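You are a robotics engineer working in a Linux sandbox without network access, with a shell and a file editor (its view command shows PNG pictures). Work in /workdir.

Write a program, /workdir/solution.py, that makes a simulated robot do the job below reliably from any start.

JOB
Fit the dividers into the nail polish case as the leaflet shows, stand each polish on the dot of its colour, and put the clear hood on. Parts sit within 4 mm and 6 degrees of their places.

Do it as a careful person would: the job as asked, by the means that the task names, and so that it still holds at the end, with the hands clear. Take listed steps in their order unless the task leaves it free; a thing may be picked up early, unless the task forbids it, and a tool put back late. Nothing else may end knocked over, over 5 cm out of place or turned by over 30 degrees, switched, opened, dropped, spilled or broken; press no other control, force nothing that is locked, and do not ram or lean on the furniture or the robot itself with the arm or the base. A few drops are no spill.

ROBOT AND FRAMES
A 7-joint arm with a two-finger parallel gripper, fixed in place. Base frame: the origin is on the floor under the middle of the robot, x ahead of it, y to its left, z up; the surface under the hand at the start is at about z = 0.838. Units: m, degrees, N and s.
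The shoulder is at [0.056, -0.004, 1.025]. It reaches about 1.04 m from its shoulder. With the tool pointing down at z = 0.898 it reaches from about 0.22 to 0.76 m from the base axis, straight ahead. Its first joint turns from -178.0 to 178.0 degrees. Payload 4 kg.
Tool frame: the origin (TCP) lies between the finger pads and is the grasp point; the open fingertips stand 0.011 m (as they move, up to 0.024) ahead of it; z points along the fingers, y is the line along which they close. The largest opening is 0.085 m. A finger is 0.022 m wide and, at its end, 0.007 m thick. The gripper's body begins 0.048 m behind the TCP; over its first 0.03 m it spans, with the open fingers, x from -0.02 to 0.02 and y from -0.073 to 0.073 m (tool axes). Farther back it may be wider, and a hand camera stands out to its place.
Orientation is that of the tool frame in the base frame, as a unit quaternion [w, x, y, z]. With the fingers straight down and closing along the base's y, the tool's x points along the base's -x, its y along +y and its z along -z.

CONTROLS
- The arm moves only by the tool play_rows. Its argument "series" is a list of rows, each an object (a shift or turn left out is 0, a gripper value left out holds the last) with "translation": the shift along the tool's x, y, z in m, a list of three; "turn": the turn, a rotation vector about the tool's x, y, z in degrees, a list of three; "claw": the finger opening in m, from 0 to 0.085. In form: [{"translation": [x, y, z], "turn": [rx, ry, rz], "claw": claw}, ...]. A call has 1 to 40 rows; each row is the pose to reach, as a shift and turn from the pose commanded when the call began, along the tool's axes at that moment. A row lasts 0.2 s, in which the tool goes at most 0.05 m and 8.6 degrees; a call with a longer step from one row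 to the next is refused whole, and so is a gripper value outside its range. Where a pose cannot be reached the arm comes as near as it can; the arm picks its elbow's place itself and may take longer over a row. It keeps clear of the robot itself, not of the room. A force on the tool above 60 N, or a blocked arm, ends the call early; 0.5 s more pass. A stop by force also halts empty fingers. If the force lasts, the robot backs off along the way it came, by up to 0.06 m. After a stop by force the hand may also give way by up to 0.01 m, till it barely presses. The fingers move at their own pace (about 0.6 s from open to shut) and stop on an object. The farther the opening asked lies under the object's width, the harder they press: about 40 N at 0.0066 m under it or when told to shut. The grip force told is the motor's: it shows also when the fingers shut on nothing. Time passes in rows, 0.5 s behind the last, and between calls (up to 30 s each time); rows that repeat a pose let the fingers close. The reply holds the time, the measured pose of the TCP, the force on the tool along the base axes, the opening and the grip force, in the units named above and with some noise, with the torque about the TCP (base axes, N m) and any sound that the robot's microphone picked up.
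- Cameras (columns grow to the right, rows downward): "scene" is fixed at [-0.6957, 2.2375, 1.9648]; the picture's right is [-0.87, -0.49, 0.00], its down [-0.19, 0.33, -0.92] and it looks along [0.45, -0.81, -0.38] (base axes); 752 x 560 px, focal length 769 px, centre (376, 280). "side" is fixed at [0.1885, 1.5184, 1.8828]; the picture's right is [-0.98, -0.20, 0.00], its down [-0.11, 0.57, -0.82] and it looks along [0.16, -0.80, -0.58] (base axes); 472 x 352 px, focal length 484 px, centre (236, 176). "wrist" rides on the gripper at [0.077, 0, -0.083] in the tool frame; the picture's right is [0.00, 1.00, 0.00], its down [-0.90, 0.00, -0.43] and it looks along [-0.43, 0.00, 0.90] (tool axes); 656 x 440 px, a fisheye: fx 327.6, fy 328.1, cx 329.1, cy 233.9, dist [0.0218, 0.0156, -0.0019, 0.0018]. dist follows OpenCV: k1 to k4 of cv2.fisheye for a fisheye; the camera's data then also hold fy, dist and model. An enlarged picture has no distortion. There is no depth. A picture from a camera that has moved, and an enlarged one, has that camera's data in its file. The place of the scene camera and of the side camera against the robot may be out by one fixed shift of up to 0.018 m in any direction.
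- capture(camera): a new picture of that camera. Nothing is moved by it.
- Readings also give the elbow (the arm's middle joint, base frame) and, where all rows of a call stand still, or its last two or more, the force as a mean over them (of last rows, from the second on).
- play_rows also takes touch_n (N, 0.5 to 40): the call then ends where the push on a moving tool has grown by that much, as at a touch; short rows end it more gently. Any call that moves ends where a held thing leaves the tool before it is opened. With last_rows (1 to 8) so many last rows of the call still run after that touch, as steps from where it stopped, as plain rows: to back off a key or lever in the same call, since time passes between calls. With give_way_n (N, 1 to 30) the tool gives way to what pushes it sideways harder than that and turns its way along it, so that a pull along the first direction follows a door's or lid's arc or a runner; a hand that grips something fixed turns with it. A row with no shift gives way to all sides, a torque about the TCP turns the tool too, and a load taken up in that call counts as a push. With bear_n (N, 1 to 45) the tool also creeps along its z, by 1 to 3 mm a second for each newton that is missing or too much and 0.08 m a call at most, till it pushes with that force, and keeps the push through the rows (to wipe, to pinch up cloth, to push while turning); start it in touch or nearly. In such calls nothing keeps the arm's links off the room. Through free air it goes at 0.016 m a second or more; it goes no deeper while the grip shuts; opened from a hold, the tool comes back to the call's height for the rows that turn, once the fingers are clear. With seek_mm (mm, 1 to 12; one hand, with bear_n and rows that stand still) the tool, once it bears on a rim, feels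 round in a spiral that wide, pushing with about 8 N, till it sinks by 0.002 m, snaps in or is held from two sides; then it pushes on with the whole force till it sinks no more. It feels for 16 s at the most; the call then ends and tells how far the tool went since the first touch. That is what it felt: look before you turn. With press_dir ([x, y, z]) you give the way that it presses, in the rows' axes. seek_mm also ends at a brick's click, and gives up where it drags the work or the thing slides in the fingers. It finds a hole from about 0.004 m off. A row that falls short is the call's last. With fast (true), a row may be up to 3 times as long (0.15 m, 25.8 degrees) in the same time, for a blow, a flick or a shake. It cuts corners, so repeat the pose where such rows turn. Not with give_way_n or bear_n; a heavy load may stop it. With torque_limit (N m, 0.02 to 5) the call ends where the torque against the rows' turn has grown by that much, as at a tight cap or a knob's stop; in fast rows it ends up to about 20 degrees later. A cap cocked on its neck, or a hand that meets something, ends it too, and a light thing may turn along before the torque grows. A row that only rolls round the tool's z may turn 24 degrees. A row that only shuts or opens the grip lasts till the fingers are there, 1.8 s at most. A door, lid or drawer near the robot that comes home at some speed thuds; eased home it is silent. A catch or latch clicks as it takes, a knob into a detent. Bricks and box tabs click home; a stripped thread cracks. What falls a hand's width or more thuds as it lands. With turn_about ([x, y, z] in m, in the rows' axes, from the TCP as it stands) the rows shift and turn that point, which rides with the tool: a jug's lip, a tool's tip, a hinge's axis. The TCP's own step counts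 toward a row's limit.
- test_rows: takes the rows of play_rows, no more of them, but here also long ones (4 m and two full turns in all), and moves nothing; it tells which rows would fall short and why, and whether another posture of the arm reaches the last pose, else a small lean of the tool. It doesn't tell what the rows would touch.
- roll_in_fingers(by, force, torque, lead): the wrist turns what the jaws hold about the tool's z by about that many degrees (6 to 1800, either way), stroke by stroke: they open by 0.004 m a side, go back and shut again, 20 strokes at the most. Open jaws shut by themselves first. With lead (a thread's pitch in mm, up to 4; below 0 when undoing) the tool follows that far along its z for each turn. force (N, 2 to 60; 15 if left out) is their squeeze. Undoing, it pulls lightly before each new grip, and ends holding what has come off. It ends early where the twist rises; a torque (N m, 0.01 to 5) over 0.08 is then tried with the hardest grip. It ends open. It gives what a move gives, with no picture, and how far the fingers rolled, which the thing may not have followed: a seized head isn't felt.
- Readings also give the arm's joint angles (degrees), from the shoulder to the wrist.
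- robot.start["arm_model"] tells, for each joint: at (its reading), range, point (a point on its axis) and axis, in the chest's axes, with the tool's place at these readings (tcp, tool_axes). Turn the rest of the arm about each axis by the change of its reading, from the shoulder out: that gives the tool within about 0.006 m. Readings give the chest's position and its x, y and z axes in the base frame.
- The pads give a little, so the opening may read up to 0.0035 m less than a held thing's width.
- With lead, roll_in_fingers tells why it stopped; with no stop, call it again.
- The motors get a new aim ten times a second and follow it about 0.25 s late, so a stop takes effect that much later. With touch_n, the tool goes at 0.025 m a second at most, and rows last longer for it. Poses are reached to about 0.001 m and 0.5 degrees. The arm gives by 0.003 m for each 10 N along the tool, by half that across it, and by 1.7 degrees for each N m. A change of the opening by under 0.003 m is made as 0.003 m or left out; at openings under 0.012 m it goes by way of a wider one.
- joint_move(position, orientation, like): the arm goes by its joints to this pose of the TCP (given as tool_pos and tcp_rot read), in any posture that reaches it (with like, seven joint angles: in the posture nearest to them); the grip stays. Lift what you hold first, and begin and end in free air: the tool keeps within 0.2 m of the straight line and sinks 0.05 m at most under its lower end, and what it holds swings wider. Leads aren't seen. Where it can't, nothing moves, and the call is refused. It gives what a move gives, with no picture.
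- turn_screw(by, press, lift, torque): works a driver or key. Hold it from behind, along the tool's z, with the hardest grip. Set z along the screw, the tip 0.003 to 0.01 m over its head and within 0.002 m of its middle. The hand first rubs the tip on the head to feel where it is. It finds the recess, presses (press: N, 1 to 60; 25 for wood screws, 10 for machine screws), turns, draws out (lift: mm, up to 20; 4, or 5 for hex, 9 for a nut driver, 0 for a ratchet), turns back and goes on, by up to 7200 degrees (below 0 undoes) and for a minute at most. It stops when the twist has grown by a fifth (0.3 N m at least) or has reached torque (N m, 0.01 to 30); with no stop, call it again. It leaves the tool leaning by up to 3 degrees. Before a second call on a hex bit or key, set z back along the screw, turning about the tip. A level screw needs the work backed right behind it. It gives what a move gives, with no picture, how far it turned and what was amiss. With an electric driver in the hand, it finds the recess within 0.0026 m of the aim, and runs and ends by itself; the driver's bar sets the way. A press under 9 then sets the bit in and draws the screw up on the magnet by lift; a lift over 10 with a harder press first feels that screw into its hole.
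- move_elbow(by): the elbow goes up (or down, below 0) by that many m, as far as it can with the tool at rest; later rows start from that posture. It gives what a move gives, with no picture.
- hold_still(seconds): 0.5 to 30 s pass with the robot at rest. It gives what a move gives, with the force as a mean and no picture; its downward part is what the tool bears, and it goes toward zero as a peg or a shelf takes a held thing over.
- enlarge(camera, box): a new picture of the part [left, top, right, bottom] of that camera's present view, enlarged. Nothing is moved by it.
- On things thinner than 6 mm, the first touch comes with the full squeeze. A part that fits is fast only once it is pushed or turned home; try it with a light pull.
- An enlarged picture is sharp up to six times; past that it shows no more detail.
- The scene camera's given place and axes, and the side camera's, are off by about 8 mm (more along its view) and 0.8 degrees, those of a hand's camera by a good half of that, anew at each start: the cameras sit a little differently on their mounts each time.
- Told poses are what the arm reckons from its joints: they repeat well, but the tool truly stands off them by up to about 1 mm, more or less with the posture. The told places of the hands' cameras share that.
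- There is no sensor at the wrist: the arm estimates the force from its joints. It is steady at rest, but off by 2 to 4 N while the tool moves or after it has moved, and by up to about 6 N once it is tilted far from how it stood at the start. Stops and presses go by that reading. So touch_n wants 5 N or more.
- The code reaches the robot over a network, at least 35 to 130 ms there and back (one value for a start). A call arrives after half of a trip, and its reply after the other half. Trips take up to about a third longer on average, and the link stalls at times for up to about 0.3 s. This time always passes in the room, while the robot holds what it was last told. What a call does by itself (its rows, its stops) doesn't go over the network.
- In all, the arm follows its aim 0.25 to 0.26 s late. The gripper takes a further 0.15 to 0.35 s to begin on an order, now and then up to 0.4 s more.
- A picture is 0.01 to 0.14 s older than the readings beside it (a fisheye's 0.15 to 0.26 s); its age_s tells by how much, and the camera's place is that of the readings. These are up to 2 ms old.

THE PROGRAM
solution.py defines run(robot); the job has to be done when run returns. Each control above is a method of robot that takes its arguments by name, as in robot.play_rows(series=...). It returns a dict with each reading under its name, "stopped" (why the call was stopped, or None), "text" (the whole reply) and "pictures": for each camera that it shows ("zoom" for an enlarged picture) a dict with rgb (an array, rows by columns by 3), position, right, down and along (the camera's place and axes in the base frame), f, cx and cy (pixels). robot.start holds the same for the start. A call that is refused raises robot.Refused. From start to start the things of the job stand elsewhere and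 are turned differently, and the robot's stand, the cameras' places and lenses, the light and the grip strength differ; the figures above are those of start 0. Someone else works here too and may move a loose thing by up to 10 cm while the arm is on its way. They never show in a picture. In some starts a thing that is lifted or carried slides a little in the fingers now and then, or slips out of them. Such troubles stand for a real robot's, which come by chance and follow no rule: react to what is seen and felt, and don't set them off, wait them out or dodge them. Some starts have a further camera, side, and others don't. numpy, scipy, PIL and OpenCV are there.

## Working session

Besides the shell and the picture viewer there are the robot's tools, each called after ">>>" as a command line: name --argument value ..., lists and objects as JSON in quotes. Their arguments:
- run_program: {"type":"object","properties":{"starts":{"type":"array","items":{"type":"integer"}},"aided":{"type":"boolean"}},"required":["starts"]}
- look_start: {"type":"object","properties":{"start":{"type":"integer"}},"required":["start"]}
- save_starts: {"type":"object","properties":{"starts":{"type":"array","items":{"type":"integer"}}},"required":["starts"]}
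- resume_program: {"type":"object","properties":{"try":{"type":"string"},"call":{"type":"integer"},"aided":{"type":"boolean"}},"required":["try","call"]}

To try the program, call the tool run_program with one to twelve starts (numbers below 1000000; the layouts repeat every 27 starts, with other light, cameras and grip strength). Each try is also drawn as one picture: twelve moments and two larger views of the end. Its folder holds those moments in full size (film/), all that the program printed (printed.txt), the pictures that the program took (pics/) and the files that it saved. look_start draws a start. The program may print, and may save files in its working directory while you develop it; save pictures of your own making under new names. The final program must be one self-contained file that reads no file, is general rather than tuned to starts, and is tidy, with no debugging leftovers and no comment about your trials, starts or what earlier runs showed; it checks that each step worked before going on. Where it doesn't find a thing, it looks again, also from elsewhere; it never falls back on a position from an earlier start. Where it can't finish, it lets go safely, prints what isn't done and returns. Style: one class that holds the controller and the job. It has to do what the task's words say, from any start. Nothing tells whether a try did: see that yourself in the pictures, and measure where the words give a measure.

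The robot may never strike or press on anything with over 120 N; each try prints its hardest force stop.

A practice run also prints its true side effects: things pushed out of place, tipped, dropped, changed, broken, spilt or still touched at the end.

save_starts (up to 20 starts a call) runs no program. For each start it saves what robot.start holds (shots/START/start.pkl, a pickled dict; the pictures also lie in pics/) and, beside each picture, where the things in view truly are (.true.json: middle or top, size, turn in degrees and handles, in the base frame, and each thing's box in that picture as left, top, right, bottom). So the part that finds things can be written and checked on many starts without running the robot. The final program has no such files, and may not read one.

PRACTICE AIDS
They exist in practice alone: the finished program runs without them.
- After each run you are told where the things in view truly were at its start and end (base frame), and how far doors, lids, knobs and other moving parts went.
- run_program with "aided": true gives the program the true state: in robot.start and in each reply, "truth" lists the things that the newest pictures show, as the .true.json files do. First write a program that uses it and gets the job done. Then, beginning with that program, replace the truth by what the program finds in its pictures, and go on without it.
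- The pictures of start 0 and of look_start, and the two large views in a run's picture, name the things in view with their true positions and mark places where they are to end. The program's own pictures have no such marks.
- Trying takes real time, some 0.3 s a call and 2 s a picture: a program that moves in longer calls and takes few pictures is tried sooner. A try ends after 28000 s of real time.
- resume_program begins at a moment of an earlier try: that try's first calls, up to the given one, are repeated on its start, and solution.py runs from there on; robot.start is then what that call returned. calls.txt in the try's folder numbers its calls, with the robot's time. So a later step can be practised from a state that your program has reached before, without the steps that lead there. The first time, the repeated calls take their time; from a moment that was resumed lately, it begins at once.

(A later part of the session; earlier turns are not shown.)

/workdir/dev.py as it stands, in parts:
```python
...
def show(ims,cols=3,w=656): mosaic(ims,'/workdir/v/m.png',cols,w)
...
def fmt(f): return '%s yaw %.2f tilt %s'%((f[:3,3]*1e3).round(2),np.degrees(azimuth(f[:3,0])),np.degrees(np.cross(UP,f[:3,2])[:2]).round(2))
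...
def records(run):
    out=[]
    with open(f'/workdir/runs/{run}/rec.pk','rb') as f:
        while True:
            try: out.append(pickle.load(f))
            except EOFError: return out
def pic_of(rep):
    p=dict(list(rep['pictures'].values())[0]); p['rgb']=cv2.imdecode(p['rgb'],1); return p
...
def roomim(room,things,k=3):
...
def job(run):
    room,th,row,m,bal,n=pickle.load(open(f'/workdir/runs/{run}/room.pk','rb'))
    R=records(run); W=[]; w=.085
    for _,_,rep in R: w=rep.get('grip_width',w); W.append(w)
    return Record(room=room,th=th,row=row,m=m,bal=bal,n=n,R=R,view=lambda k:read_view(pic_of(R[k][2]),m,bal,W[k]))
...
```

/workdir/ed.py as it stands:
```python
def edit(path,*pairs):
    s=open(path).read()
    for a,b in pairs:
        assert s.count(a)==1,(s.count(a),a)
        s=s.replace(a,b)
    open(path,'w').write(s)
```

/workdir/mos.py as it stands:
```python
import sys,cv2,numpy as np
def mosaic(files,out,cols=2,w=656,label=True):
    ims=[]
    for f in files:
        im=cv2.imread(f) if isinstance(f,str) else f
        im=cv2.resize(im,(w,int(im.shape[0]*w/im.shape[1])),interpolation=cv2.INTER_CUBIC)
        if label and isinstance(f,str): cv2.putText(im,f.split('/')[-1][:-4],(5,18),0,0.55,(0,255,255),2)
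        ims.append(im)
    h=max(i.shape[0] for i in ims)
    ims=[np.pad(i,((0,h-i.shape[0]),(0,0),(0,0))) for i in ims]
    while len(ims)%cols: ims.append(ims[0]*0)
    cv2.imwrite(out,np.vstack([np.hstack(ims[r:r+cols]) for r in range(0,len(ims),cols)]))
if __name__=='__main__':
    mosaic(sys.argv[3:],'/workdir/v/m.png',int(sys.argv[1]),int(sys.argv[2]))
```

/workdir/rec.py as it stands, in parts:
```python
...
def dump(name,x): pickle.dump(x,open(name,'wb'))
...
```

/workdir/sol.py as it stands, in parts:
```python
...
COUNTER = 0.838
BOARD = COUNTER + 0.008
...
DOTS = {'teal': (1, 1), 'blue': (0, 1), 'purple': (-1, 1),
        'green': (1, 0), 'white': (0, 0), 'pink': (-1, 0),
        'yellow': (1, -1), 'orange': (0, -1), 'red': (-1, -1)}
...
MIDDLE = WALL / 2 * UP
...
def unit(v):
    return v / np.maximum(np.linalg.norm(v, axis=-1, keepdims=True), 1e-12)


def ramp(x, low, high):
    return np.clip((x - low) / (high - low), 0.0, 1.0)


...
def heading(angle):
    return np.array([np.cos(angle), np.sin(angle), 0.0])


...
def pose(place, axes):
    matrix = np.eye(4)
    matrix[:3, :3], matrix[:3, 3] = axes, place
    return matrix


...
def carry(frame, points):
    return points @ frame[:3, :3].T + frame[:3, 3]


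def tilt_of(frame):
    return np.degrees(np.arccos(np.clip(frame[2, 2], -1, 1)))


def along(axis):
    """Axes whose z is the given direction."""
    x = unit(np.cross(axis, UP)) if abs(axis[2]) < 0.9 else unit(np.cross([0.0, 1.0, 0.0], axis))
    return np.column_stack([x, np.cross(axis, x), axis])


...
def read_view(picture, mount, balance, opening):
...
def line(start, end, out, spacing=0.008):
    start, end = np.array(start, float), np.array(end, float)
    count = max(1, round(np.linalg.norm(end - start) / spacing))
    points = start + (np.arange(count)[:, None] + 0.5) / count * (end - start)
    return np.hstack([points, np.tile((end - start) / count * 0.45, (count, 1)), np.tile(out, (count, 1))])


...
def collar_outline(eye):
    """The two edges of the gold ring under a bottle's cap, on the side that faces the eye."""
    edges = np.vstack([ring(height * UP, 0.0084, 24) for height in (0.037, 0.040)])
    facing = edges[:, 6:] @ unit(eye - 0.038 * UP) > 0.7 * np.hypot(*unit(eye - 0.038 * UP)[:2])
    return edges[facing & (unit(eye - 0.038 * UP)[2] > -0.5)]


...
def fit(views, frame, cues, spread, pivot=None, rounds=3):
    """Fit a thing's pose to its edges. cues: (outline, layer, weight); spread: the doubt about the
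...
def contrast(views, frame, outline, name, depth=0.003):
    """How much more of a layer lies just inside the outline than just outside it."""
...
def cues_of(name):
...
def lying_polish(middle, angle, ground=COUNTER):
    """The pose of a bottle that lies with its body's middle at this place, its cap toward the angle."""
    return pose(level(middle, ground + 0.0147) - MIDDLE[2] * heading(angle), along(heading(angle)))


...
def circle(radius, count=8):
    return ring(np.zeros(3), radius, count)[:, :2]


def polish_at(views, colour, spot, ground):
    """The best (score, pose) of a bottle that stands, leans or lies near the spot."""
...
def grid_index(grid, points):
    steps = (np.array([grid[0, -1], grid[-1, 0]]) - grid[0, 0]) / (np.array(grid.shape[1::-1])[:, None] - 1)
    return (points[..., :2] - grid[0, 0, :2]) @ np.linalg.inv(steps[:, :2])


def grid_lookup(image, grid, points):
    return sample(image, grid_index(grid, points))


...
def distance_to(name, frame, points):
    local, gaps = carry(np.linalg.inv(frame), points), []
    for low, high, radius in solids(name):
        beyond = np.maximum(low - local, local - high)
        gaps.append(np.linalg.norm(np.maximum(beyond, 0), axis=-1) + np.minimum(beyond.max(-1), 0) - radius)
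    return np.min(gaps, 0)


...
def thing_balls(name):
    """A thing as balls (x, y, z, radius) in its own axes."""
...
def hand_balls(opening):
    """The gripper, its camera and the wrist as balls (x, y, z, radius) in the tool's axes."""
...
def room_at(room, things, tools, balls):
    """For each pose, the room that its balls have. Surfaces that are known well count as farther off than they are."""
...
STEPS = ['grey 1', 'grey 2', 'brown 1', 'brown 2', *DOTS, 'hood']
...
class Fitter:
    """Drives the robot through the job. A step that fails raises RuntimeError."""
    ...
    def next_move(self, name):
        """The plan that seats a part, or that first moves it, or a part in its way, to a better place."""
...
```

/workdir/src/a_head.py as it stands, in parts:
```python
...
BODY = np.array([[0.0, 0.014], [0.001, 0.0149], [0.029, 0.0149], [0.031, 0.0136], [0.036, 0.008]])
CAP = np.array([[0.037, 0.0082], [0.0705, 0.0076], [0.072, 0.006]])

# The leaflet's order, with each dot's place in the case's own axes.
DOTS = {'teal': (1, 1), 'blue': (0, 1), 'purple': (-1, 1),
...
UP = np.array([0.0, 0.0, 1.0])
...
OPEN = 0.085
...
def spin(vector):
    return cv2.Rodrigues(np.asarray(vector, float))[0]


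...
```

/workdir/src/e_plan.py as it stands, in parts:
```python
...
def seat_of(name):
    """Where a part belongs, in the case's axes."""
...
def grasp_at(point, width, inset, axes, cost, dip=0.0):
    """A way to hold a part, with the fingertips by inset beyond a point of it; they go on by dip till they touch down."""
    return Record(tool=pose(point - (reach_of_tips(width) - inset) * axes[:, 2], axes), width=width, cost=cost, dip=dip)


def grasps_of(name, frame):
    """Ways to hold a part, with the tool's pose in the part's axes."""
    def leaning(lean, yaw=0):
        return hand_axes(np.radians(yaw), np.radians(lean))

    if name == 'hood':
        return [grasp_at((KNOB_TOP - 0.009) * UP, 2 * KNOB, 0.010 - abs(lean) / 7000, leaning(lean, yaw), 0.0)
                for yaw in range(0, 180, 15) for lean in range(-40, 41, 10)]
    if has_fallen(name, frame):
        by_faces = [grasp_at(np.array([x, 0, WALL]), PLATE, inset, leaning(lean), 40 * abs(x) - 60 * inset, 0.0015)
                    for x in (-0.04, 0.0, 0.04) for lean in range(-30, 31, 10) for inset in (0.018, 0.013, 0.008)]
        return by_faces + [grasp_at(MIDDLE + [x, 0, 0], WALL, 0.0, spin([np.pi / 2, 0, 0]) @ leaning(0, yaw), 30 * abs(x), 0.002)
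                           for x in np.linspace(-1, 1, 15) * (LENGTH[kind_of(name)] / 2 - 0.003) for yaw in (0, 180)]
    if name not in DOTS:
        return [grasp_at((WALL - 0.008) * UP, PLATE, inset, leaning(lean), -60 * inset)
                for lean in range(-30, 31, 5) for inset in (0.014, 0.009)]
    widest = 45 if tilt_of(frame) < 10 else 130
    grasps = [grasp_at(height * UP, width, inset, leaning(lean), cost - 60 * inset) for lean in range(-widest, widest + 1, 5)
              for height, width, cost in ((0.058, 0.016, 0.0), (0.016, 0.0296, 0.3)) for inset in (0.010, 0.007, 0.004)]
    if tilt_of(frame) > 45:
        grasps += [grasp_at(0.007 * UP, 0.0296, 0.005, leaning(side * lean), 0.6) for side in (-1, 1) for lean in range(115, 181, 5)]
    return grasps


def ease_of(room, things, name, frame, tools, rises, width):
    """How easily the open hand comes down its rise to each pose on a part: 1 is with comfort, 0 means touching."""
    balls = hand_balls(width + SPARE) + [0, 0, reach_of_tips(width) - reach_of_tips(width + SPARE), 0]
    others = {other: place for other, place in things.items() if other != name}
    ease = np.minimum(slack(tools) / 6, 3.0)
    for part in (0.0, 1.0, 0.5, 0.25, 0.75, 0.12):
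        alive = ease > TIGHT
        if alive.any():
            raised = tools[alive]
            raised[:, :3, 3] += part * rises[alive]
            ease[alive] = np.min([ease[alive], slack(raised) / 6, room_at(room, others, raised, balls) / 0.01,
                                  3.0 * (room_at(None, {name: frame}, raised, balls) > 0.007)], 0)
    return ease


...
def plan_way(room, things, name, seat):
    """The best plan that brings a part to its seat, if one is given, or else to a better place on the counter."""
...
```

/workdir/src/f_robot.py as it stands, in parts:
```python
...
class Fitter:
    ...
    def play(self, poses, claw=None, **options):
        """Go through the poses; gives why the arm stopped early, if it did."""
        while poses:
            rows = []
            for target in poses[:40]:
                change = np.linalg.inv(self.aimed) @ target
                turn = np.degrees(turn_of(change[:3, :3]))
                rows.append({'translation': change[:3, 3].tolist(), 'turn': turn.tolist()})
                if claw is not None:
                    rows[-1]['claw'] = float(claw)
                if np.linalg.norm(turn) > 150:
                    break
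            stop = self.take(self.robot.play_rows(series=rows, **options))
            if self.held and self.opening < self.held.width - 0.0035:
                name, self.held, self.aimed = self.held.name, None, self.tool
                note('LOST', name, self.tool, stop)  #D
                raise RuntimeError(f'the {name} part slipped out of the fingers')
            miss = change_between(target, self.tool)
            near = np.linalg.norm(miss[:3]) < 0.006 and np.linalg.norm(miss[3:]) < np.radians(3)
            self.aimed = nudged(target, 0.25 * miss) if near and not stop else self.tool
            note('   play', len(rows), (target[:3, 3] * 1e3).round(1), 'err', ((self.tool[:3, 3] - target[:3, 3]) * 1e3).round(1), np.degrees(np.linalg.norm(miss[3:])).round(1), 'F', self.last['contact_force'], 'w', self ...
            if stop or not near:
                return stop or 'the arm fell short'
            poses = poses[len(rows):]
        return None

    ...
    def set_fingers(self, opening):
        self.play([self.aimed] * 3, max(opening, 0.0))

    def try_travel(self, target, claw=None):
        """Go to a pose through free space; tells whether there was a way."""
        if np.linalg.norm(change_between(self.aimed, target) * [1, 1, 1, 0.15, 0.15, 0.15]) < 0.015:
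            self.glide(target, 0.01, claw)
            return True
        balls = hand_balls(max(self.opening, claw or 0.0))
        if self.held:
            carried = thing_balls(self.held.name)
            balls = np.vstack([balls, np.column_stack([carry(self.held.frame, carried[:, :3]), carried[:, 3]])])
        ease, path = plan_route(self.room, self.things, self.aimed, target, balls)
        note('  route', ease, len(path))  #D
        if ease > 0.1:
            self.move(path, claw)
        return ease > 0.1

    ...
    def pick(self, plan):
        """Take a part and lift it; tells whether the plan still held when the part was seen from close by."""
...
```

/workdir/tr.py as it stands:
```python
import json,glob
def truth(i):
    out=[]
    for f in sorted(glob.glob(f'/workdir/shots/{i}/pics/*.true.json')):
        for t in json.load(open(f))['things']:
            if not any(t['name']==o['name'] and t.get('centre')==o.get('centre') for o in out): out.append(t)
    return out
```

View /workdir/v/m.png

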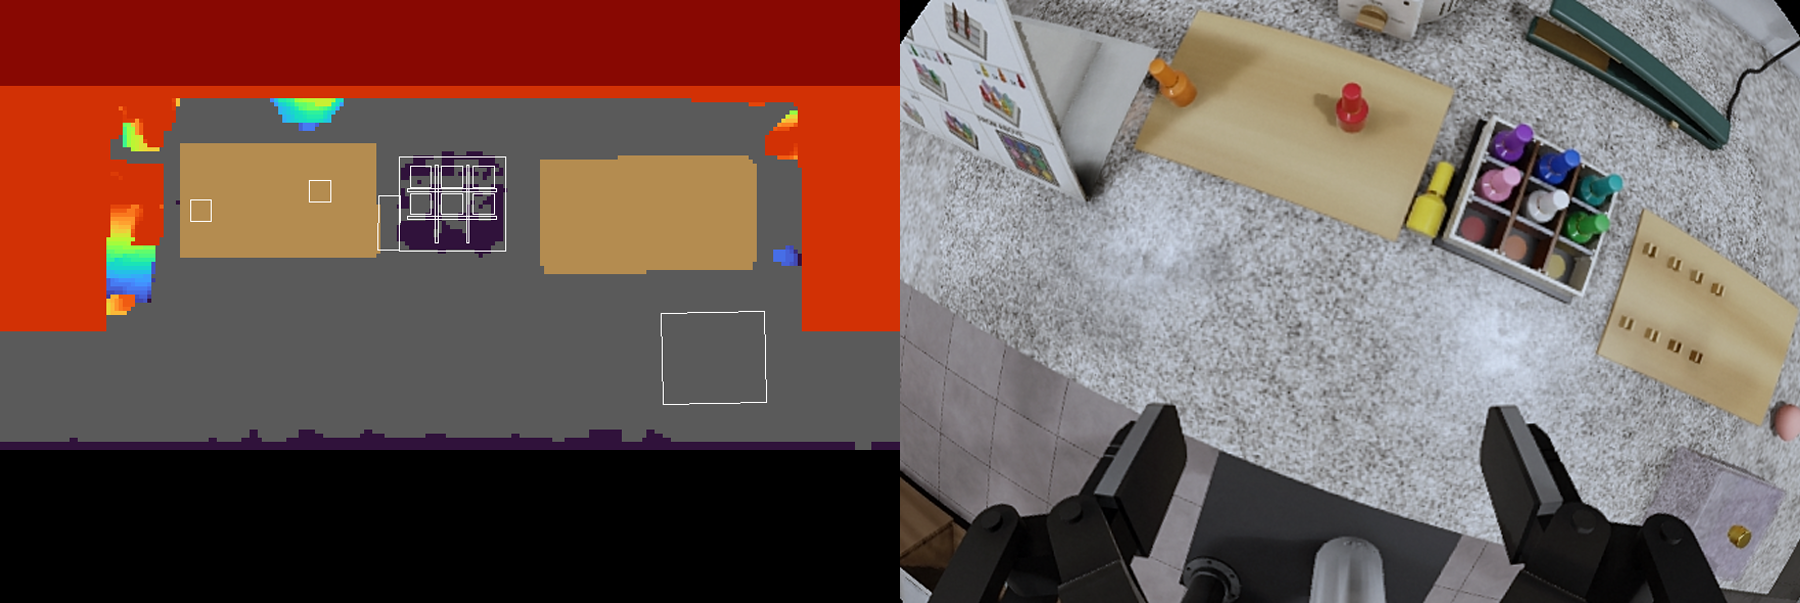

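```bash
cd /workdir && export OMP_NUM_THREADS=1 && python3 - <<'E'
from ed import edit
edit('src/e_plan.py',
("""for side in (-1, 1) for lean in range(115, 181, 5)]
""","""for side in (-1, 1) for lean in range(115, 181, 5)]
        grasps += [grasp_at(TALL / 2 * UP, TALL, inset, spin([side * np.pi / 2, 0, 0]), 2.0 - 60 * inset)
                   for side in (-1, 1) for inset in (0.007, 0.004)]
"""),
("""3.0 * (room_at(None, {name: frame}, raised, balls) > 0.007)], 0)""","""3.0 * (room_at(None, {name: frame}, raised, balls) > (0.003 if width == TALL else 0.007))], 0)"""))
edit('src/a_head.py',("""CAP = np.array([[0.037, 0.0082], [0.0705, 0.0076], [0.072, 0.006]])
""","""CAP = np.array([[0.037, 0.0082], [0.0705, 0.0076], [0.072, 0.006]])
TALL = CAP[-1, 0]
"""))
edit('src/f_robot.py',("rows[-1]['claw'] = float(claw)","rows[-1]['claw'] = float(np.clip(claw, 0.0, OPEN))"),
("self.play([self.aimed] * 3, max(opening, 0.0))","self.play([self.aimed] * 3, opening)"),
("balls = hand_balls(max(self.opening, claw or 0.0))","balls = hand_balls(np.clip(claw or 0.0, self.opening, OPEN))"))
E
cat > t71.py <<'E'
from dev import *
J=job('027_start177'); th=J.th; room=J.room; f=th['yellow']
t=time.time(); p=plan_way(room,th,'yellow',th['case']@seat_of('yellow')); print(time.time()-t)
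if p: print(p.ease,p.merit,p.grasp.width,fmt(p.goal),(f@p.pick@p.grasp.tool).round(3),p.rise)
E
python3 t71.py; cat t70.py; python3 t70.py | tail -30
```

```text
10.756970643997192
1.0379156274839738 12.144171851127757 0.072 [371.15 240.33 852.7 ] yaw -167.66 tilt [55.97 12.24] [[ 0.012  1.    -0.008  0.522]
 [ 0.819 -0.015 -0.574  0.099]
 [-0.574  0.    -0.819  0.862]
 [ 0.     0.     0.     1.   ]] [0.   0.   0.09]
from dev import *
import re
def tool_of(rep):
    w,x,y,z=rep['tcp_rot']; return pose(rep['tool_pos'],Rotation.from_quat([x,y,z,w]).as_matrix())
n=0
for path in sorted(glob.glob('runs/0[12][0-9]_*/log.txt')):
    run=path.split('/')[1]
    if int(run[:3])<16: continue
    L=open(path).read().splitlines(); ls=[l for l in L if 'LOST' in l and 'left the tool' in l]
    fused=[int(l[1:].split(']')[0]) for l in L if 'FUSE' in l]
    n+=1
    if not ls: continue
    R=records(run)
    for l in ls:
        k=int(l[1:].split(']')[0]); name=l.split('LOST ')[1].split(' [')[0]
        if any(0<=k-f<8 for f in fused): continue
        g=max(j for j in range(k) if R[j][2].get('grip_force',99)<3)+1
        tr=lambda j:[t for t in R[j][2].get('truth',[]) if name.split()[0] in t['name']]
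        p=R[k][2]['tool_pos']; q=R[g][2]['tool_pos']
        later=[t for j in range(k+1,min(k+30,len(R))) for t in tr(j)]
        e=min(later[-2:],key=lambda t:np.linalg.norm(np.array(t['centre'])-p)) if later else None
        print(run[:3],run[9:],name,'call+%d t+%.1f'%(k-g,R[k][2]['t']-R[g][2]['t']),'lift %.0f away %.0f'%((p[2]-q[2])*1e3,np.hypot(p[0]-q[0],p[1]-q[1])*1e3),'-> rolled %.0f z %.3f tilt %s'%(np.hypot(e['centre'][0]-p[0],e['centre'][1]-p[1])*1e3,e['centre'][2],e.get('tilt')) if e else '',flush=True)
print(n)
017 39 hood call+2 t+2.3 lift 27 away 0 -> rolled 1 z 0.890 tilt 0
018 58 teal call+2 t+3.2 lift 91 away 1 -> rolled 2 z 0.882 tilt 0
018 69 brown 2 call+3 t+5.8 lift 79 away 242 -> rolled 9 z 0.867 tilt 0
018 73 hood call+1 t+2.0 lift 20 away 1 -> rolled 2 z 0.898 tilt 0
018 77 hood call+3 t+5.8 lift 120 away 122 -> rolled 56 z 0.890 tilt 0
019 82 brown 1 call+2 t+3.3 lift 76 away 1 -> rolled 1 z 0.863 tilt 0
019 83 hood call+3 t+5.9 lift 83 away 221 -> rolled 45 z 0.890 tilt 0
020 105 grey 1 call+2 t+3.2 lift 76 away 0 -> rolled 1 z 0.863 tilt 0
020 105 hood call+1 t+1.9 lift 20 away 1 -> rolled 4 z 0.890 tilt 0
021 108 grey 2 call+3 t+7.1 lift 80 away 173 -> rolled 19 z 0.871 tilt 88
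021 118 blue call+2 t+3.1 lift 83 away 1 -> rolled 12 z 0.861 tilt 91
025 146 teal call+2 t+4.1 lift 87 away 79 -> rolled 155 z 0.886 tilt 0
025 147 green call+1 t+2.8 lift 25 away 1 -> rolled 2 z 0.882 tilt 0
025 156 teal call+3 t+7.9 lift 120 away 185 -> rolled 120 z 0.887 tilt 4
026 168 hood call+2 t+3.0 lift 70 away 0 -> rolled 11 z 0.895 tilt 4
026 171 grey 2 call+3 t+5.5 lift 77 away 74 -> rolled 27 z 0.858 tilt 58
027 175 white call+2 t+3.1 lift 76 away 1 -> rolled 47 z 0.853 tilt 91
027 177 yellow call+3 t+5.8 lift 103 away 66 -> rolled 104 z 0.853 tilt 91
78
```

```bash
cd /workdir && export OMP_NUM_THREADS=1 && ls runs | grep -E '^02[07]' | tr '\n' ' ' && cat > t72.py <<'E'
# Monte Carlo: dropped bottles, is there a plan?
from dev import *
import sol
sol.note=lambda *a:None; sol.plan_text=lambda *a:''
seed=int(sys.argv[1]); N=int(sys.argv[2]); rng=np.random.default_rng(seed)
runs=['027_start172','027_start174','027_start179','027_start180','027_start181','020_start112','020_start98','020_start114','020_start115','020_start96','020_start100']
out=[]
for it in range(N):
    run=runs[rng.integers(len(runs))]
    room,th,row,m,bal,n=pickle.load(open(f'runs/{run}/room.pk','rb'))
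    if not hasattr(room,'fixed'): room.fixed={}
    k=rng.integers(9); name=list(DOTS)[k]; F=Fitter.__new__(Fitter); F.room=room; F.seated={}
    if any(s not in th for s in STEPS): continue
    for s in STEPS[:4+k]: th[s]=th['case']@seat_of(s); F.seated[s]=seat_of(s)
    others={a:b for a,b in th.items() if a!=name}
    balls=thing_balls(name)
    def ground(f):
        p=carry(f,np.array([[0,0,.005],[0,0,.015],[0,0,.028]]))
        return BOARD if grid_lookup(room.board,room.grid,p)[1]>.5 else COUNTER
    def free(f):
        p=carry(f,balls[:,:3]); idx=[(np.maximum(p[:,2],room.heights[0])-room.heights[0])/room.step,*np.moveaxis(grid_index(room.grid,p),-1,0)[::-1]]
        g=ndimage.map_coordinates(room.gaps,idx,order=1,mode='nearest')-balls[:,3]+.005
        return min(g.min(),min((distance_to(a,b,p)-balls[:,3]).min() for a,b in others.items())+.001)>0
    for _ in range(100):
        part=rng.uniform(0,1)**2; p=th[name][:3,3]*(1-part)+th['case'][:3,3]*part+rng.normal(0,.025,3); ang=rng.uniform(-np.pi,np.pi)
        f=lying_polish(p,ang); f=lying_polish(p,ang,ground(f))
        if free(f): break
    else: continue
    d=rng.uniform(0,.16); hit=False; sg=rng.choice([-1,1])
    for s in np.arange(0,d,.002):
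        ok=False
        for da in (0,.06,-.06):
            q=p+sg*.002*heading(ang+da+np.pi/2); g=lying_polish(q,ang+da); gr=ground(g); g=lying_polish(q,ang+da,gr)
            up=f[2,3]<COUNTER+.016 and grid_lookup(room.board,room.grid,carry(g,np.array([[x,y,z] for x in(-.011,.011) for y in (-.011,.011) for z in (.002,.028)]))).max()>.5 and grid_lookup(room.board,room.grid,carry(f,np.array([[x,y,z] for x in(-.011,.011) for y in (-.011,.011) for z in (.002,.028)]))).max()<=.5
            if free(g) and not up: ok=True; break
        if not ok: hit=True; break
        p,f,ang=q,g,ang+da
    th[name]=f; F.things=th; t=time.time(); plan=F.next_move(name)
    print(seed,it,run,name,'hit' if hit else '-',carry(np.linalg.inv(row),f[:3,3])[:2].round(3),'NONE' if plan is None else '%s ease %.2f w %.3f %s'%(plan.name,plan.ease,plan.grasp.width,'seat' if plan.seats else 'aside tilt %.0f'%tilt_of(plan.goal)),'%.0fs'%(time.time()-t),flush=True)
    if plan is None or plan.ease<.5: pickle.dump((room,th,name,F.seated),open(f'v/mc_{seed}_{it}.pk','wb'))
E
(timeout 560 python3 t72.py 1 200 > v/mc1.txt 2>&1 &) ; timeout 560 python3 t72.py 2 200 > v/mc2.txt 2>&1; cat v/mc1.txt v/mc2.txt | wc -l; grep -hE 'NONE|ease 0\.[0-5]|Error' v/mc1.txt v/mc2.txt
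```

```text
020_start100 020_start105 020_start112 020_start114 020_start115 020_start96 020_start98 020_start99 027_start172 027_start173 027_start174 027_start175 027_start177 027_start179 027_start180 027_start181 100
1 1 027_start181 red hit [-0.415  0.108] NONE 6s
1 5 020_start96 purple - [-0.366  0.106] NONE 12s
1 14 020_start114 pink - [-0.342  0.166] NONE 5s
1 16 020_start100 red hit [-0.229  0.102] red ease 0.32 w 0.072 aside tilt 90 8s
1 18 020_start114 orange hit [-0.068  0.194] orange ease 0.36 w 0.016 seat 8s
1 19 027_start179 white hit [-0.445  0.037] NONE 6s
1 24 020_start112 green - [-0.273  0.078] NONE 16s
1 30 020_start100 purple hit [-0.106  0.013] NONE 21s
1 31 027_start180 red - [-0.25   0.079] red ease 0.32 w 0.072 aside tilt 90 6s
1 54 027_start174 white - [-0.411  0.109] NONE 7s
2 6 020_start114 red hit [-0.099  0.012] red ease 0.49 w 0.072 aside tilt 90 10s
2 11 020_start98 teal hit [-0.091 -0.065] teal ease 0.22 w 0.030 aside tilt 90 9s
2 12 020_start98 blue hit [-0.314  0.091] blue ease 0.44 w 0.016 aside tilt 90 24s
2 29 027_start181 green hit [-0.103 -0.095] green ease 0.32 w 0.072 aside tilt 90 15s
2 37 020_start112 teal hit [-0.274  0.095] NONE 25s
2 41 020_start112 purple hit [-0.089  0.011] purple ease 0.50 w 0.072 aside tilt 90 27s
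```

```bash
cd /workdir && export OMP_NUM_THREADS=1 && cat > t73.py <<'E'
from dev import *
ims=[]
for tag in sys.argv[1:]:
    room,th,name,seated=pickle.load(open(f'v/mc_{tag}.pk','rb'))
    im=roomim(room,th,4)[::-1].copy()
    p=grid_index(room.grid,carry(th[name],np.array([[0,0,0],[0,0,.072]])))*4+2
    cv2.line(im,tuple(p[0].astype(int)),tuple(p[1].astype(int)),(0,0,255),2); cv2.circle(im,tuple(p[0].astype(int)),5,(0,0,255),-1)
    im=im[::-1][40:340,:560].copy(); cv2.putText(im,tag,(5,20),0,.7,(255,255,255),2); ims.append(im)
show(ims,3,560)
E
python3 t73.py 1_1 1_5 1_14 1_19 1_24 1_30 1_54 2_37 1_16
```

```text
(no output)
```

View /workdir/v/m.png

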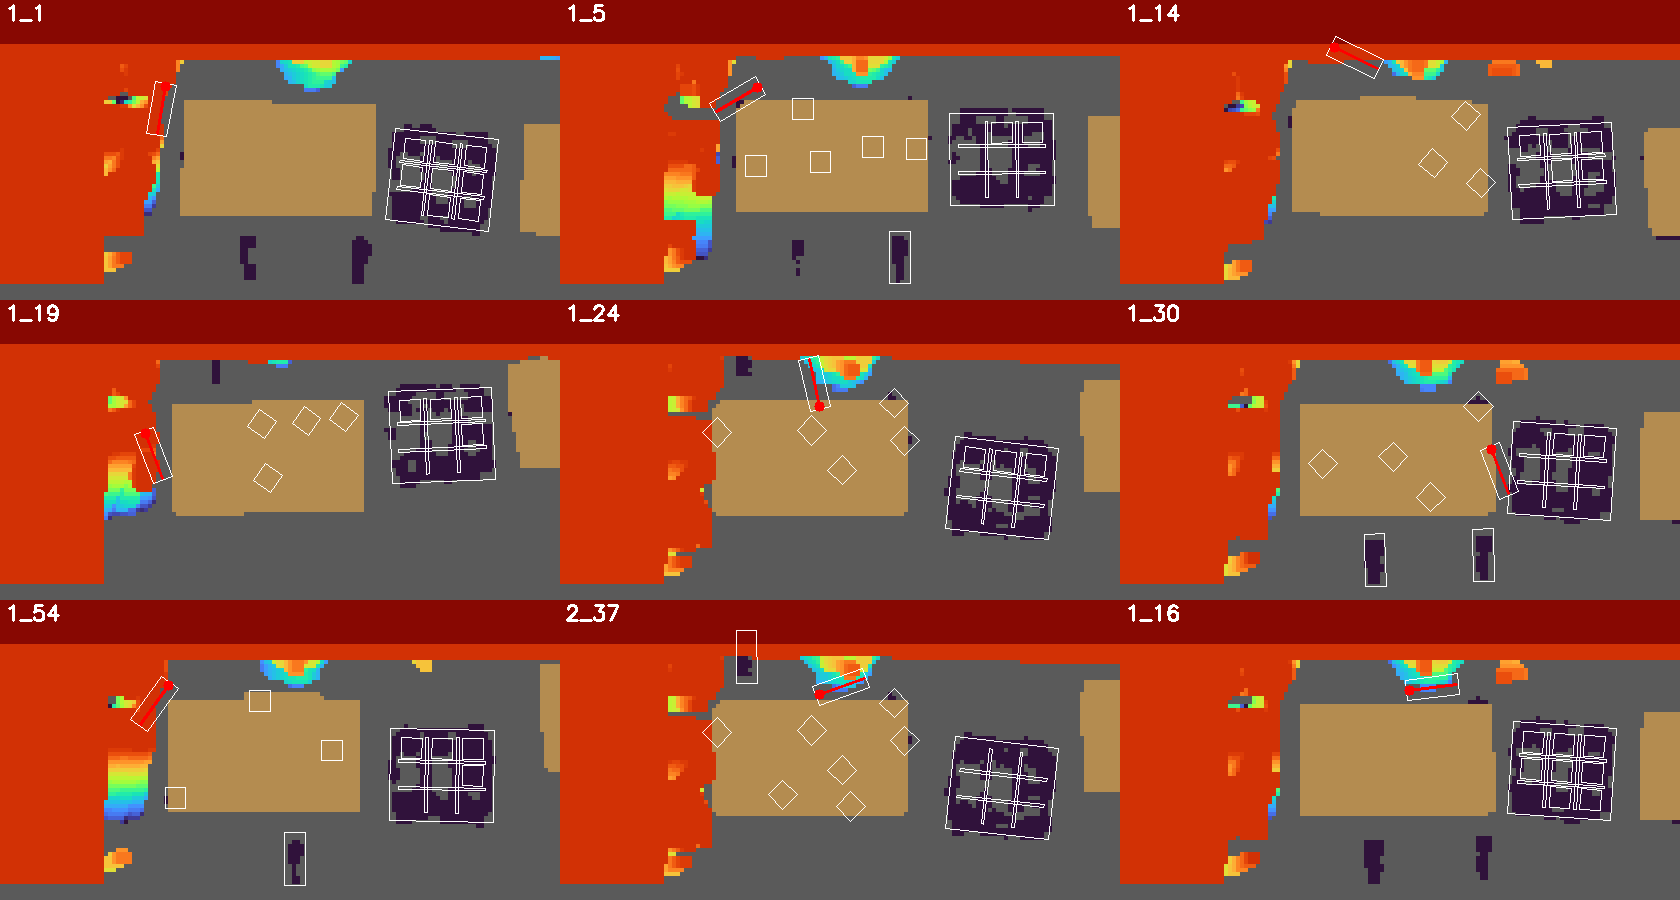

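```bash
cd /workdir && export OMP_NUM_THREADS=1 && grep -nE 'LOST|candidate white|inspected|stray|near |TROUBLE' runs/027_start175/log.txt | cut -c1-230 | head -40; cat pz.py; python3 pz.py 027_start175:300,302,304
```

```text
55:[53] candidate white 0.3443 [573.8 381.8 846.8] yaw 0.0 tilt [ 0. -0.]
62:[59]   inspected 0.1564 [574.6 381.1 846.6] yaw 0.0 tilt [0. 0.]
70:[65]   inspected 0.3035 [535.6 117.4 845.1] yaw 0.0 tilt [ 0. -0.]
286:[232] LOST white [575.6 376.7 993.1] yaw -75.1 tilt [-18.9  -5. ] stopped in row 5: the held thing left the tool; the commanded pose is now the measured one
287:[232] TROUBLE the white part slipped out of the fingers 
339:[273] candidate white 0.1095 [230.9 149.6 854.1] yaw 172.2 tilt [56.8 -7.8]
346:[279]   inspected 0.0008 [208.7 127.7 843.5] yaw 0.0 tilt [ 0. -0.]
347:[279] candidate white 0.1038 [ 714.8 -581.7  859. ] yaw 4.8 tilt [-57.1  -4.8]
354:[285]   inspected 0.0239 [ 718.7 -553.2  855.8] yaw 48.4 tilt [-38.  -42.8]
355:[285] candidate white 0.0814 [ 268.8 -263.1  857.3] yaw -170.8 tilt [56.6  9.1]
362:[291]   inspected 0.0429 [ 278.3 -290.6  855.1] yaw -177.7 tilt [57.2  2.3]
363:[291] candidate white 0.0773 [230.3 178.8 856.5] yaw 8.0 tilt [-56.7  -8. ]
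370:[297]   inspected 0.0065 [210.7 224.2 858.5] yaw 86.1 tilt [ -3.8 -56.3]
371:[297] candidate white 0.0691 [573.1 401.1 844. ] yaw 0.0 tilt [-0.  0.]
379:[304]   inspected 0.0918 [573.1 401.4 843.2] yaw 0.4 tilt [-7.8 -2.9]
380:[304] candidate white 0.0539 [ 465.9 -516.8  857.7] yaw -10.0 tilt [-56.4  10. ]
387:[310]   inspected 0.0256 [ 472.3 -481.3  839.4] yaw 0.0 tilt [-0.6 -0.4]
395:[316]   inspected 0.3428 [535.8 117.5 846.6] yaw 0.0 tilt [ 0. -0.]
399:[316] stray white [(0.01, array([0.558, 0.479, 0.851])), (0.1, array([ 0.494, -0.011,  0.85 ])), (0.05, array([ 0.66 , -0.517,  0.86 ]))]
406:[322] near white [ 0.494 -0.011  0.867] 0.0801 [493.8 -13.3 855.1] yaw 6.8 tilt [ 8.6 -1.4]
413:[328] near white [ 0.492 -0.011  0.85 ] 0.0555 [485.2 -11.3 849.2] yaw 3.9 tilt [ 2.8 -5.3]
421:[335] near white [ 0.585 -0.172  0.838] 0.0839 [555.6 -75.8 903.1] yaw 98.3 tilt [  7.4 -56.7]
422:[335] TROUBLE the white part is not in sight 
473:[375] candidate white 0.1476 [ 272.9 -264.1  857. ] yaw -178.5 tilt [57.3  1.5]
480:[381]   inspected 0.0221 [ 276.2 -292.1  860.3] yaw -179.1 tilt [57.3  0.9]
481:[381] candidate white 0.1424 [ 317.4 -390.1  852.5] yaw -102.2 tilt [12.1 56. ]
487:[387]   inspected 0.0142 [ 331.3 -394.3  854.6] yaw -89.7 tilt [-0.3 57.3]
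488:[387] candidate white 0.109 [230.8 148.5 854. ] yaw 172.2 tilt [56.8 -7.8]
495:[393]   inspected 0.0008 [207.9 127.8 843.2] yaw -0.0 tilt [-0.3  5.4]
496:[393] candidate white 0.1064 [ 711.  -529.3  857. ] yaw 177.9 tilt [57.3 -2.1]
503:[399]   inspected 0.019 [ 715.2 -532.2  857.8] yaw 171.3 tilt [56.6 -8.7]
504:[399] candidate white 0.0962 [219.4 174.8 854.5] yaw -2.1 tilt [-57.3   2.1]
511:[405]   inspected 0.007 [205.7 220.2 857.8] yaw 84.4 tilt [ -5.5 -57. ]
512:[405] candidate white 0.0939 [210.  295.6 845.9] yaw 0.0 tilt [-2.1 -0.5]
519:[411]   inspected 0.0212 [187.8 307.1 855.6] yaw -15.1 tilt [-55.3  15. ]
527:[417]   inspected 0.3282 [535.5 117.4 846.8] yaw 0.0 tilt [ 0. -0.]
531:[417] stray white [(0.01, array([0.568, 0.472, 0.867])), (0.11, array([ 0.494, -0.011,  0.85 ])), (0.08, array([ 0.636, -0.537,  0.849]))]
538:[423] near white [ 0.494 -0.011  0.867] 0.0672 [493.3 -14.2 852.3] yaw 3.4 tilt [ 6.7 -0.1]
545:[429] near white [ 0.492 -0.011  0.85 ] 0.055 [493.9 -12.9 856.7] yaw 6.0 tilt [14.2 -4.4]
552:[435] near white [ 0.585 -0.172  0.838] 0.0502 [497.3 -82.9 906.1] yaw 151.0 tilt [-5.8 56.9]
# pz.py run:call ... -> mosaic of the pictures of these calls
from dev import *
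ims=[];cache={}
for a in sys.argv[1:]:
    run,ks=a.split(':'); R=cache.setdefault(run,records(run))
    for k in map(int,ks.split(',')):
        while R[k][0] not in('enlarge','capture'): k-=1
        im=pic_of(R[k][2])['rgb'][:,:,::-1].copy(); cv2.putText(im,f'{run[-3:]}:{k}',(5,30),0,1,(0,0,255),2); ims.append(im)
show(ims,5,390)
```

View /workdir/v/m.png

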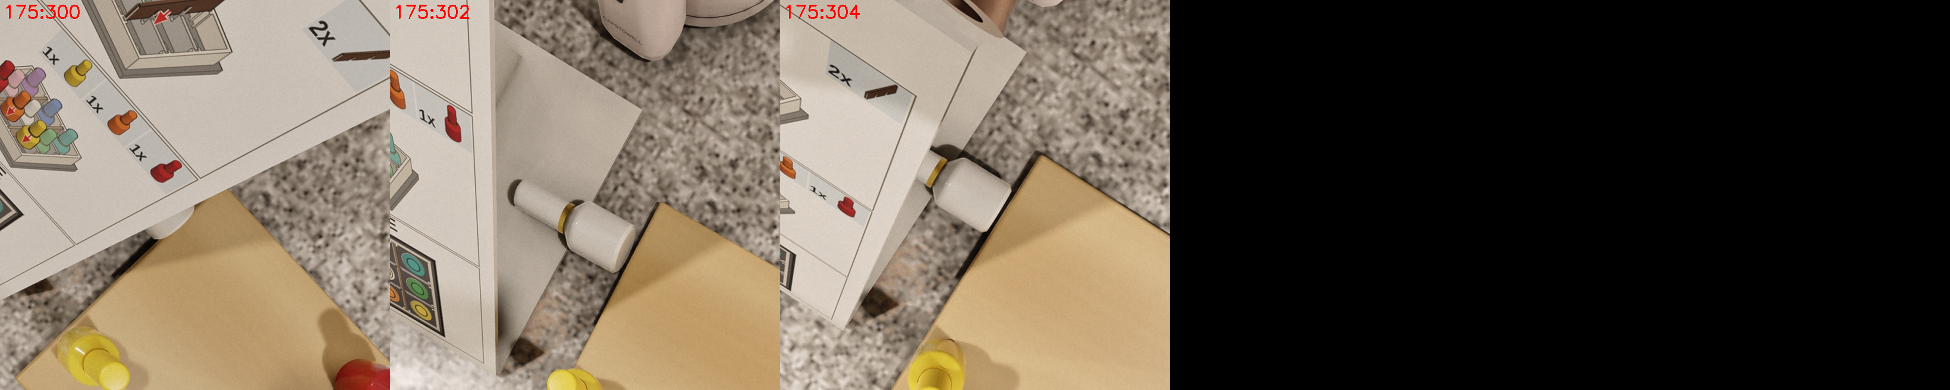

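```bash
cd /workdir && export OMP_NUM_THREADS=1 && cat t62.py | head -20; cat > t74.py <<'E'
# dataset of white inspections -> v/wh/*.pk
from dev import *
import re
os.makedirs('v/wh',exist_ok=True)
def parse(l):
    m=re.search(r'\[([^\]]*)\] yaw (\S+) tilt \[([^\]]*)\]',l); p=np.array(m[1].split(),float)/1e3; yaw=np.radians(float(m[2])); t=np.radians(np.array(m[3].split(),float))
    s=min(np.hypot(*t),1); z=np.array([t[1],-t[0],np.sqrt(1-s*s)]); return pose(p,along(unit(z)))
n=0
for path in sorted(glob.glob('runs/0[12][0-9]_*/log.txt')):
    run=path.split('/')[1]
    if int(run[:3])<18 or not os.path.exists(f'runs/{run}/room.pk'): continue
    L=open(path).read().splitlines()
    items=[]
    for i,l in enumerate(L):
        if 'candidate white' in l:
            nxt=next((x for x in L[i+1:] if 'inspected' in x or 'candidate' in x or 'stray' in x),'')
            if 'inspected' in nxt: items.append((int(l[1:].split(']')[0]),int(nxt[1:].split(']')[0]),parse(l.split(']',1)[1]),float(nxt.split('inspected ')[1].split()[0])))
    if not items: continue
    try: room,th,row,m,bal,_=pickle.load(open(f'runs/{run}/room.pk','rb'))
    except Exception: continue
    R=records(run); W=[]; w=.085
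    for _,_,rep in R: w=rep.get('grip_width',w); W.append(w)
    for a,b,f,s in items[:14]:
        ks=[k for k in range(a+1,b+1) if R[k][0]=='enlarge']
        if not ks or 'truth' not in R[ks[0]][2]: continue
        T=[t for k in range(max(a-32,0),b+1) for t in R[k][2].get('truth',[]) if 'white' in t['name']]
        t=T[-1] if T else None
        real=t is not None and np.linalg.norm(np.array(t['centre'])[:2]-carry(f,.03*UP)[:2])<.04
        pickle.dump(dict(run=run,ks=ks,reps=[{'pictures':R[k][2]['pictures']} for k in ks],W=[W[k] for k in ks],m=m,bal=bal,f=f,s=s,t=t,real=real),open(f'v/wh/{run}_{b}.pk','wb')); n+=1
        print(run[:3]+run[9:],b,int(real),round(s,2),end=' | ')
print(n)
E
python3 t74.py | tr '|' '\n' | awk '{print $3, $4}' | sort | uniq -c | awk '{printf "%s:%s(%s) ", $2,$3,$1}'; ls v/wh | wc -l
```

```text
# pre-pick measure of rack dividers from shifted guesses, against truth
from dev import *
import re
def parse(l):
    m=re.search(r'\[\s*([-\d.]+)\s+([-\d.]+)\s+([-\d.]+)\s*\] yaw ([-\d.]+) tilt \[\s*([-\d.]+)\s+([-\d.]+)\s*\]',l); x,y,z,yaw,a,b=[float(x) for x in m.groups()]
    return pose(np.array([x,y,z])/1e3,spin(np.radians([a,b,0]))@spin(np.radians(yaw)*UP))
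if __name__=='__main__':
  for run in sys.argv[1:]:
    J=job(run); L=open(f'runs/{run}/log.txt').read().splitlines()
    for i,l in enumerate(L):
        m=re.match(r'\[(\d+)\] again (grey|brown) ',l)
        if not m or 'SEAT' in L[i+1]: continue
        k=int(m.group(1)); kind=m.group(2); f=parse(l)
        if J.R[k][0]!='enlarge' or has_fallen(kind,f) or 'PLAN' not in ''.join(L[i-4:i]): continue
        v=J.view(k); T=min([t for t in J.R[k][2]['truth'] if kind in t['name']],key=lambda t:np.linalg.norm(f[:3,3]-t['centre']))
        ex=lambda g:(g[:3,3]-T['centre'])@f[:3,0]*1e3
        out=[]
        for d in (0,-.004,.004):
            g,s=fit([v],nudged(f,[d,0,0,0,0,0]),cues_of(kind),[.7,2,.05,1,.05,1.5]); out.append('%.2f %+.1f'%(s,ex(g)))
        for d in (0,-.004,.004):
:(1) 0:0.0(6) 0:0.01(13) 0:0.02(14) 0:0.03(10) 0:0.04(10) 0:0.05(4) 0:0.06(3) 0:0.07(3) 0:0.08(2) 0:0.09(1) 0:0.1(1) 0:0.13(1) 1:0.09(1) 1:0.16(1) 1:0.18(2) 1:0.19(1) 1:0.2(1) 1:0.22(3) 1:0.23(1) 1:0.24(4) 1:0.25(4) 1:0.26(3) 1:0.27(9) 1:0.28(2) 1:0.29(6) 1:0.3(3) 1:0.31(5) 1:0.32(3) 1:0.33(1) 1:0.34(1) 1:0.35(2) 1:0.36(3) 1:0.37(1) 1:0.38(3) 1:0.39(6) 1:0.4(4) 1:0.41(9) 1:0.42(7) 1:0.43(11) 1:0.44(7) 1:0.45(5) 1:0.46(2) 1:0.47(2) 1:0.48(10) 1:0.49(7) 1:0.5(1) 1:0.51(2) 1:0.52(2) 1:0.53(1) 1:0.54(2) 1:0.55(1) 1:0.57(6) 1:0.58(3) 216
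```

```bash
cd /workdir && export OMP_NUM_THREADS=1 && cat > t75.py <<'E'
from dev import *
from itertools import combinations
def band(eye):
    e=collar_outline(eye); e[:,6:]=np.sign(e[:,2:3]-.0385)*UP; return e
def load(p):
    d=pickle.load(open(p,'rb')); d['V']=[read_view(pic_of(r),d['m'],d['bal'],w) for r,w in zip(d['reps'],d['W'])]; return d
def feats(v,f):
    _,sup=fit([v],f,cues_of('white'),[.05,.05,.05,.01,.01,.01],rounds=1)
    _,cs=fit([v],f,[(collar_outline,'edges',1.0)],[.3,.3,.5,.01,.01,.01],rounds=1)
    return [sup,contrast([v],f,polish_outline,'white'),contrast([v],f,band,'brass',.0015),-contrast([v],f,band,'white',.0015),cs]
if __name__=='__main__':
    out={}
    for p in sorted(glob.glob('v/wh/*.pk'))[int(sys.argv[1])::2]:
        d=load(p); V=d['V']; res=[]
        for sub in [tuple(range(len(V)))]+(list(combinations(range(len(V)),2)) if len(V)>2 else []):
            s,f=polish_at([V[k] for k in sub],'white',carry(d['f'],MIDDLE),COUNTER+.004)
            err=np.linalg.norm(carry(f,.036*UP)-d['t']['centre']) if d['t'] else 1
            res.append(dict(sub=sub,s=s,f=f,err=err,ft=np.array([feats(v,f) for v in V])))
        out[p]=dict(real=d['real'],res=res)
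        pickle.dump(out,open(f'v/wh{sys.argv[1]}.pk','wb'))
E
(timeout 570 python3 t75.py 0 &) ; timeout 570 python3 t75.py 1; python3 -c "
import pickle
print([len(pickle.load(open(f'v/wh{i}.pk','rb'))) for i in (0,1)])"
```

```text
[104, 108]
```

```bash
cd /workdir && export OMP_NUM_THREADS=1 && cat > t76.py <<'E'
from dev import *
D={**pickle.load(open('v/wh0.pk','rb')),**pickle.load(open('v/wh1.pk','rb'))}
def top2(x): x=np.sort(x)[::-1]; return x[:2].mean()
var={
 'old':lambda r,all_:r['s'] if all_ else 0,
 'pairs':lambda r,a:r['s'],
 'brass':lambda r,a:top2(r['ft'][:,2]),
 'notwhite':lambda r,a:top2(r['ft'][:,3]),
 'collar edges':lambda r,a:top2(r['ft'][:,4]),
 'sup':lambda r,a:top2(r['ft'][:,0]),
 's*brass':lambda r,a:r['s']*ramp(r['ft'][:,2].max(),-.1,.15),
 's*nw':lambda r,a:r['s']*ramp(r['ft'][:,3].max(),-.1,.3),
 'sup*(w+nw)':lambda r,a:top2(r['ft'][:,0]*(r['ft'][:,1]+r['ft'][:,3])),
 'sup*(w+br)':lambda r,a:top2(r['ft'][:,0]*(r['ft'][:,1]+2*r['ft'][:,2])),
}
for name,g in var.items():
    T=[];F=[];bad=0
    for p,d in D.items():
        sc=[g(r,i==0) for i,r in enumerate(d['res'])]; k=int(np.argmax(sc))
        (T if d['real'] else F).append(sc[k]); bad+=d['real'] and d['res'][k]['err']>.008
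    print('%-13s'%name,'true',np.sort(T)[:8].round(2),np.median(T).round(2),'false',np.sort(F)[-5:].round(2),'bad pose',bad)
for p,d in D.items():
    if d['real'] and (d['res'][0]['s']<.2 or d['res'][0]['err']>.006):
        print(p,[(r['sub'],round(r['s'],2),round(r['err']*1e3)) for r in d['res']]); print(min(d['res'],key=lambda r:r['err'])['ft'].round(2).tolist())
E
python3 t76.py
```

```text
old           true [0.07 0.15 0.16 0.18 0.19 0.22 0.22 0.23] 0.41 false [0.07 0.07 0.08 0.08 0.12] bad pose 2
pairs         true [0.11 0.15 0.17 0.18 0.2  0.23 0.24 0.24] 0.41 false [0.13 0.14 0.16 0.17 0.18] bad pose 2
brass         true [-0.2  -0.15 -0.14 -0.01  0.    0.    0.01  0.01] 0.1 false [0. 0. 0. 0. 0.] bad pose 2
notwhite      true [-0.25 -0.13  0.    0.04  0.12  0.16  0.18  0.21] 0.4 false [0.09 0.09 0.09 0.1  0.21] bad pose 2
collar edges  true [0.   0.02 0.17 0.35 0.36 0.36 0.53 0.7 ] 0.71 false [0.39 0.45 0.49 0.55 0.65] bad pose 2
sup           true [0.3  0.36 0.41 0.45 0.46 0.46 0.47 0.48] 0.63 false [0.33 0.33 0.34 0.35 0.4 ] bad pose 2
s*brass       true [0.   0.   0.   0.04 0.05 0.07 0.13 0.13] 0.36 false [0.05 0.06 0.06 0.07 0.07] bad pose 2
s*nw          true [0.   0.   0.03 0.1  0.16 0.16 0.16 0.2 ] 0.41 false [0.04 0.04 0.04 0.04 0.05] bad pose 2
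sup*(w+nw)    true [0.06 0.13 0.13 0.19 0.23 0.25 0.28 0.3 ] 0.58 false [0.12 0.12 0.14 0.14 0.16] bad pose 2
sup*(w+br)    true [0.04 0.07 0.09 0.13 0.14 0.18 0.21 0.23] 0.46 false [0.12 0.12 0.14 0.14 0.16] bad pose 2
v/wh/021_start109_391.pk [((0,), 0.15, 5)]
[[0.36, 0.41, -0.01, -0.25, 0.02]]
v/wh/026_start171_596.pk [((0, 1, 2), 0.19, 1), ((0, 1), 0.18, 1), ((0, 2), 0.2, 3), ((1, 2), 0.2, 2)]
[[0.4, 0.41, 0.34, 0.13, 0.74], [0.43, 0.35, 0.4, 0.14, 0.74], [0.33, 0.43, 0.34, 0.09, 0.71]]
v/wh/027_start175_304.pk [((0, 1, 2), 0.07, 31), ((0, 1), 0.06, 30), ((0, 2), 0.08, 31), ((1, 2), 0.11, 35)]
[[0.07, 0.23, 0.0, -0.0, 0.34], [0.25, 0.41, 0.0, -0.0, 0.0], [0.16, 0.38, 0.0, -0.0, 0.0]]
v/wh/021_start109_396.pk [((0,), 0.18, 9)]
[[0.41, 0.45, 0.0, -0.13, 0.0]]
v/wh/027_start175_59.pk [((0, 1, 2), 0.16, 1), ((0, 1), 0.16, 2), ((0, 2), 0.17, 1), ((1, 2), 0.17, 2)]
[[0.53, 0.24, 0.15, 0.03, 0.68], [0.18, 0.41, 0.12, 0.3, 0.57], [0.52, 0.28, 0.0, 0.0, 0.74]]
```

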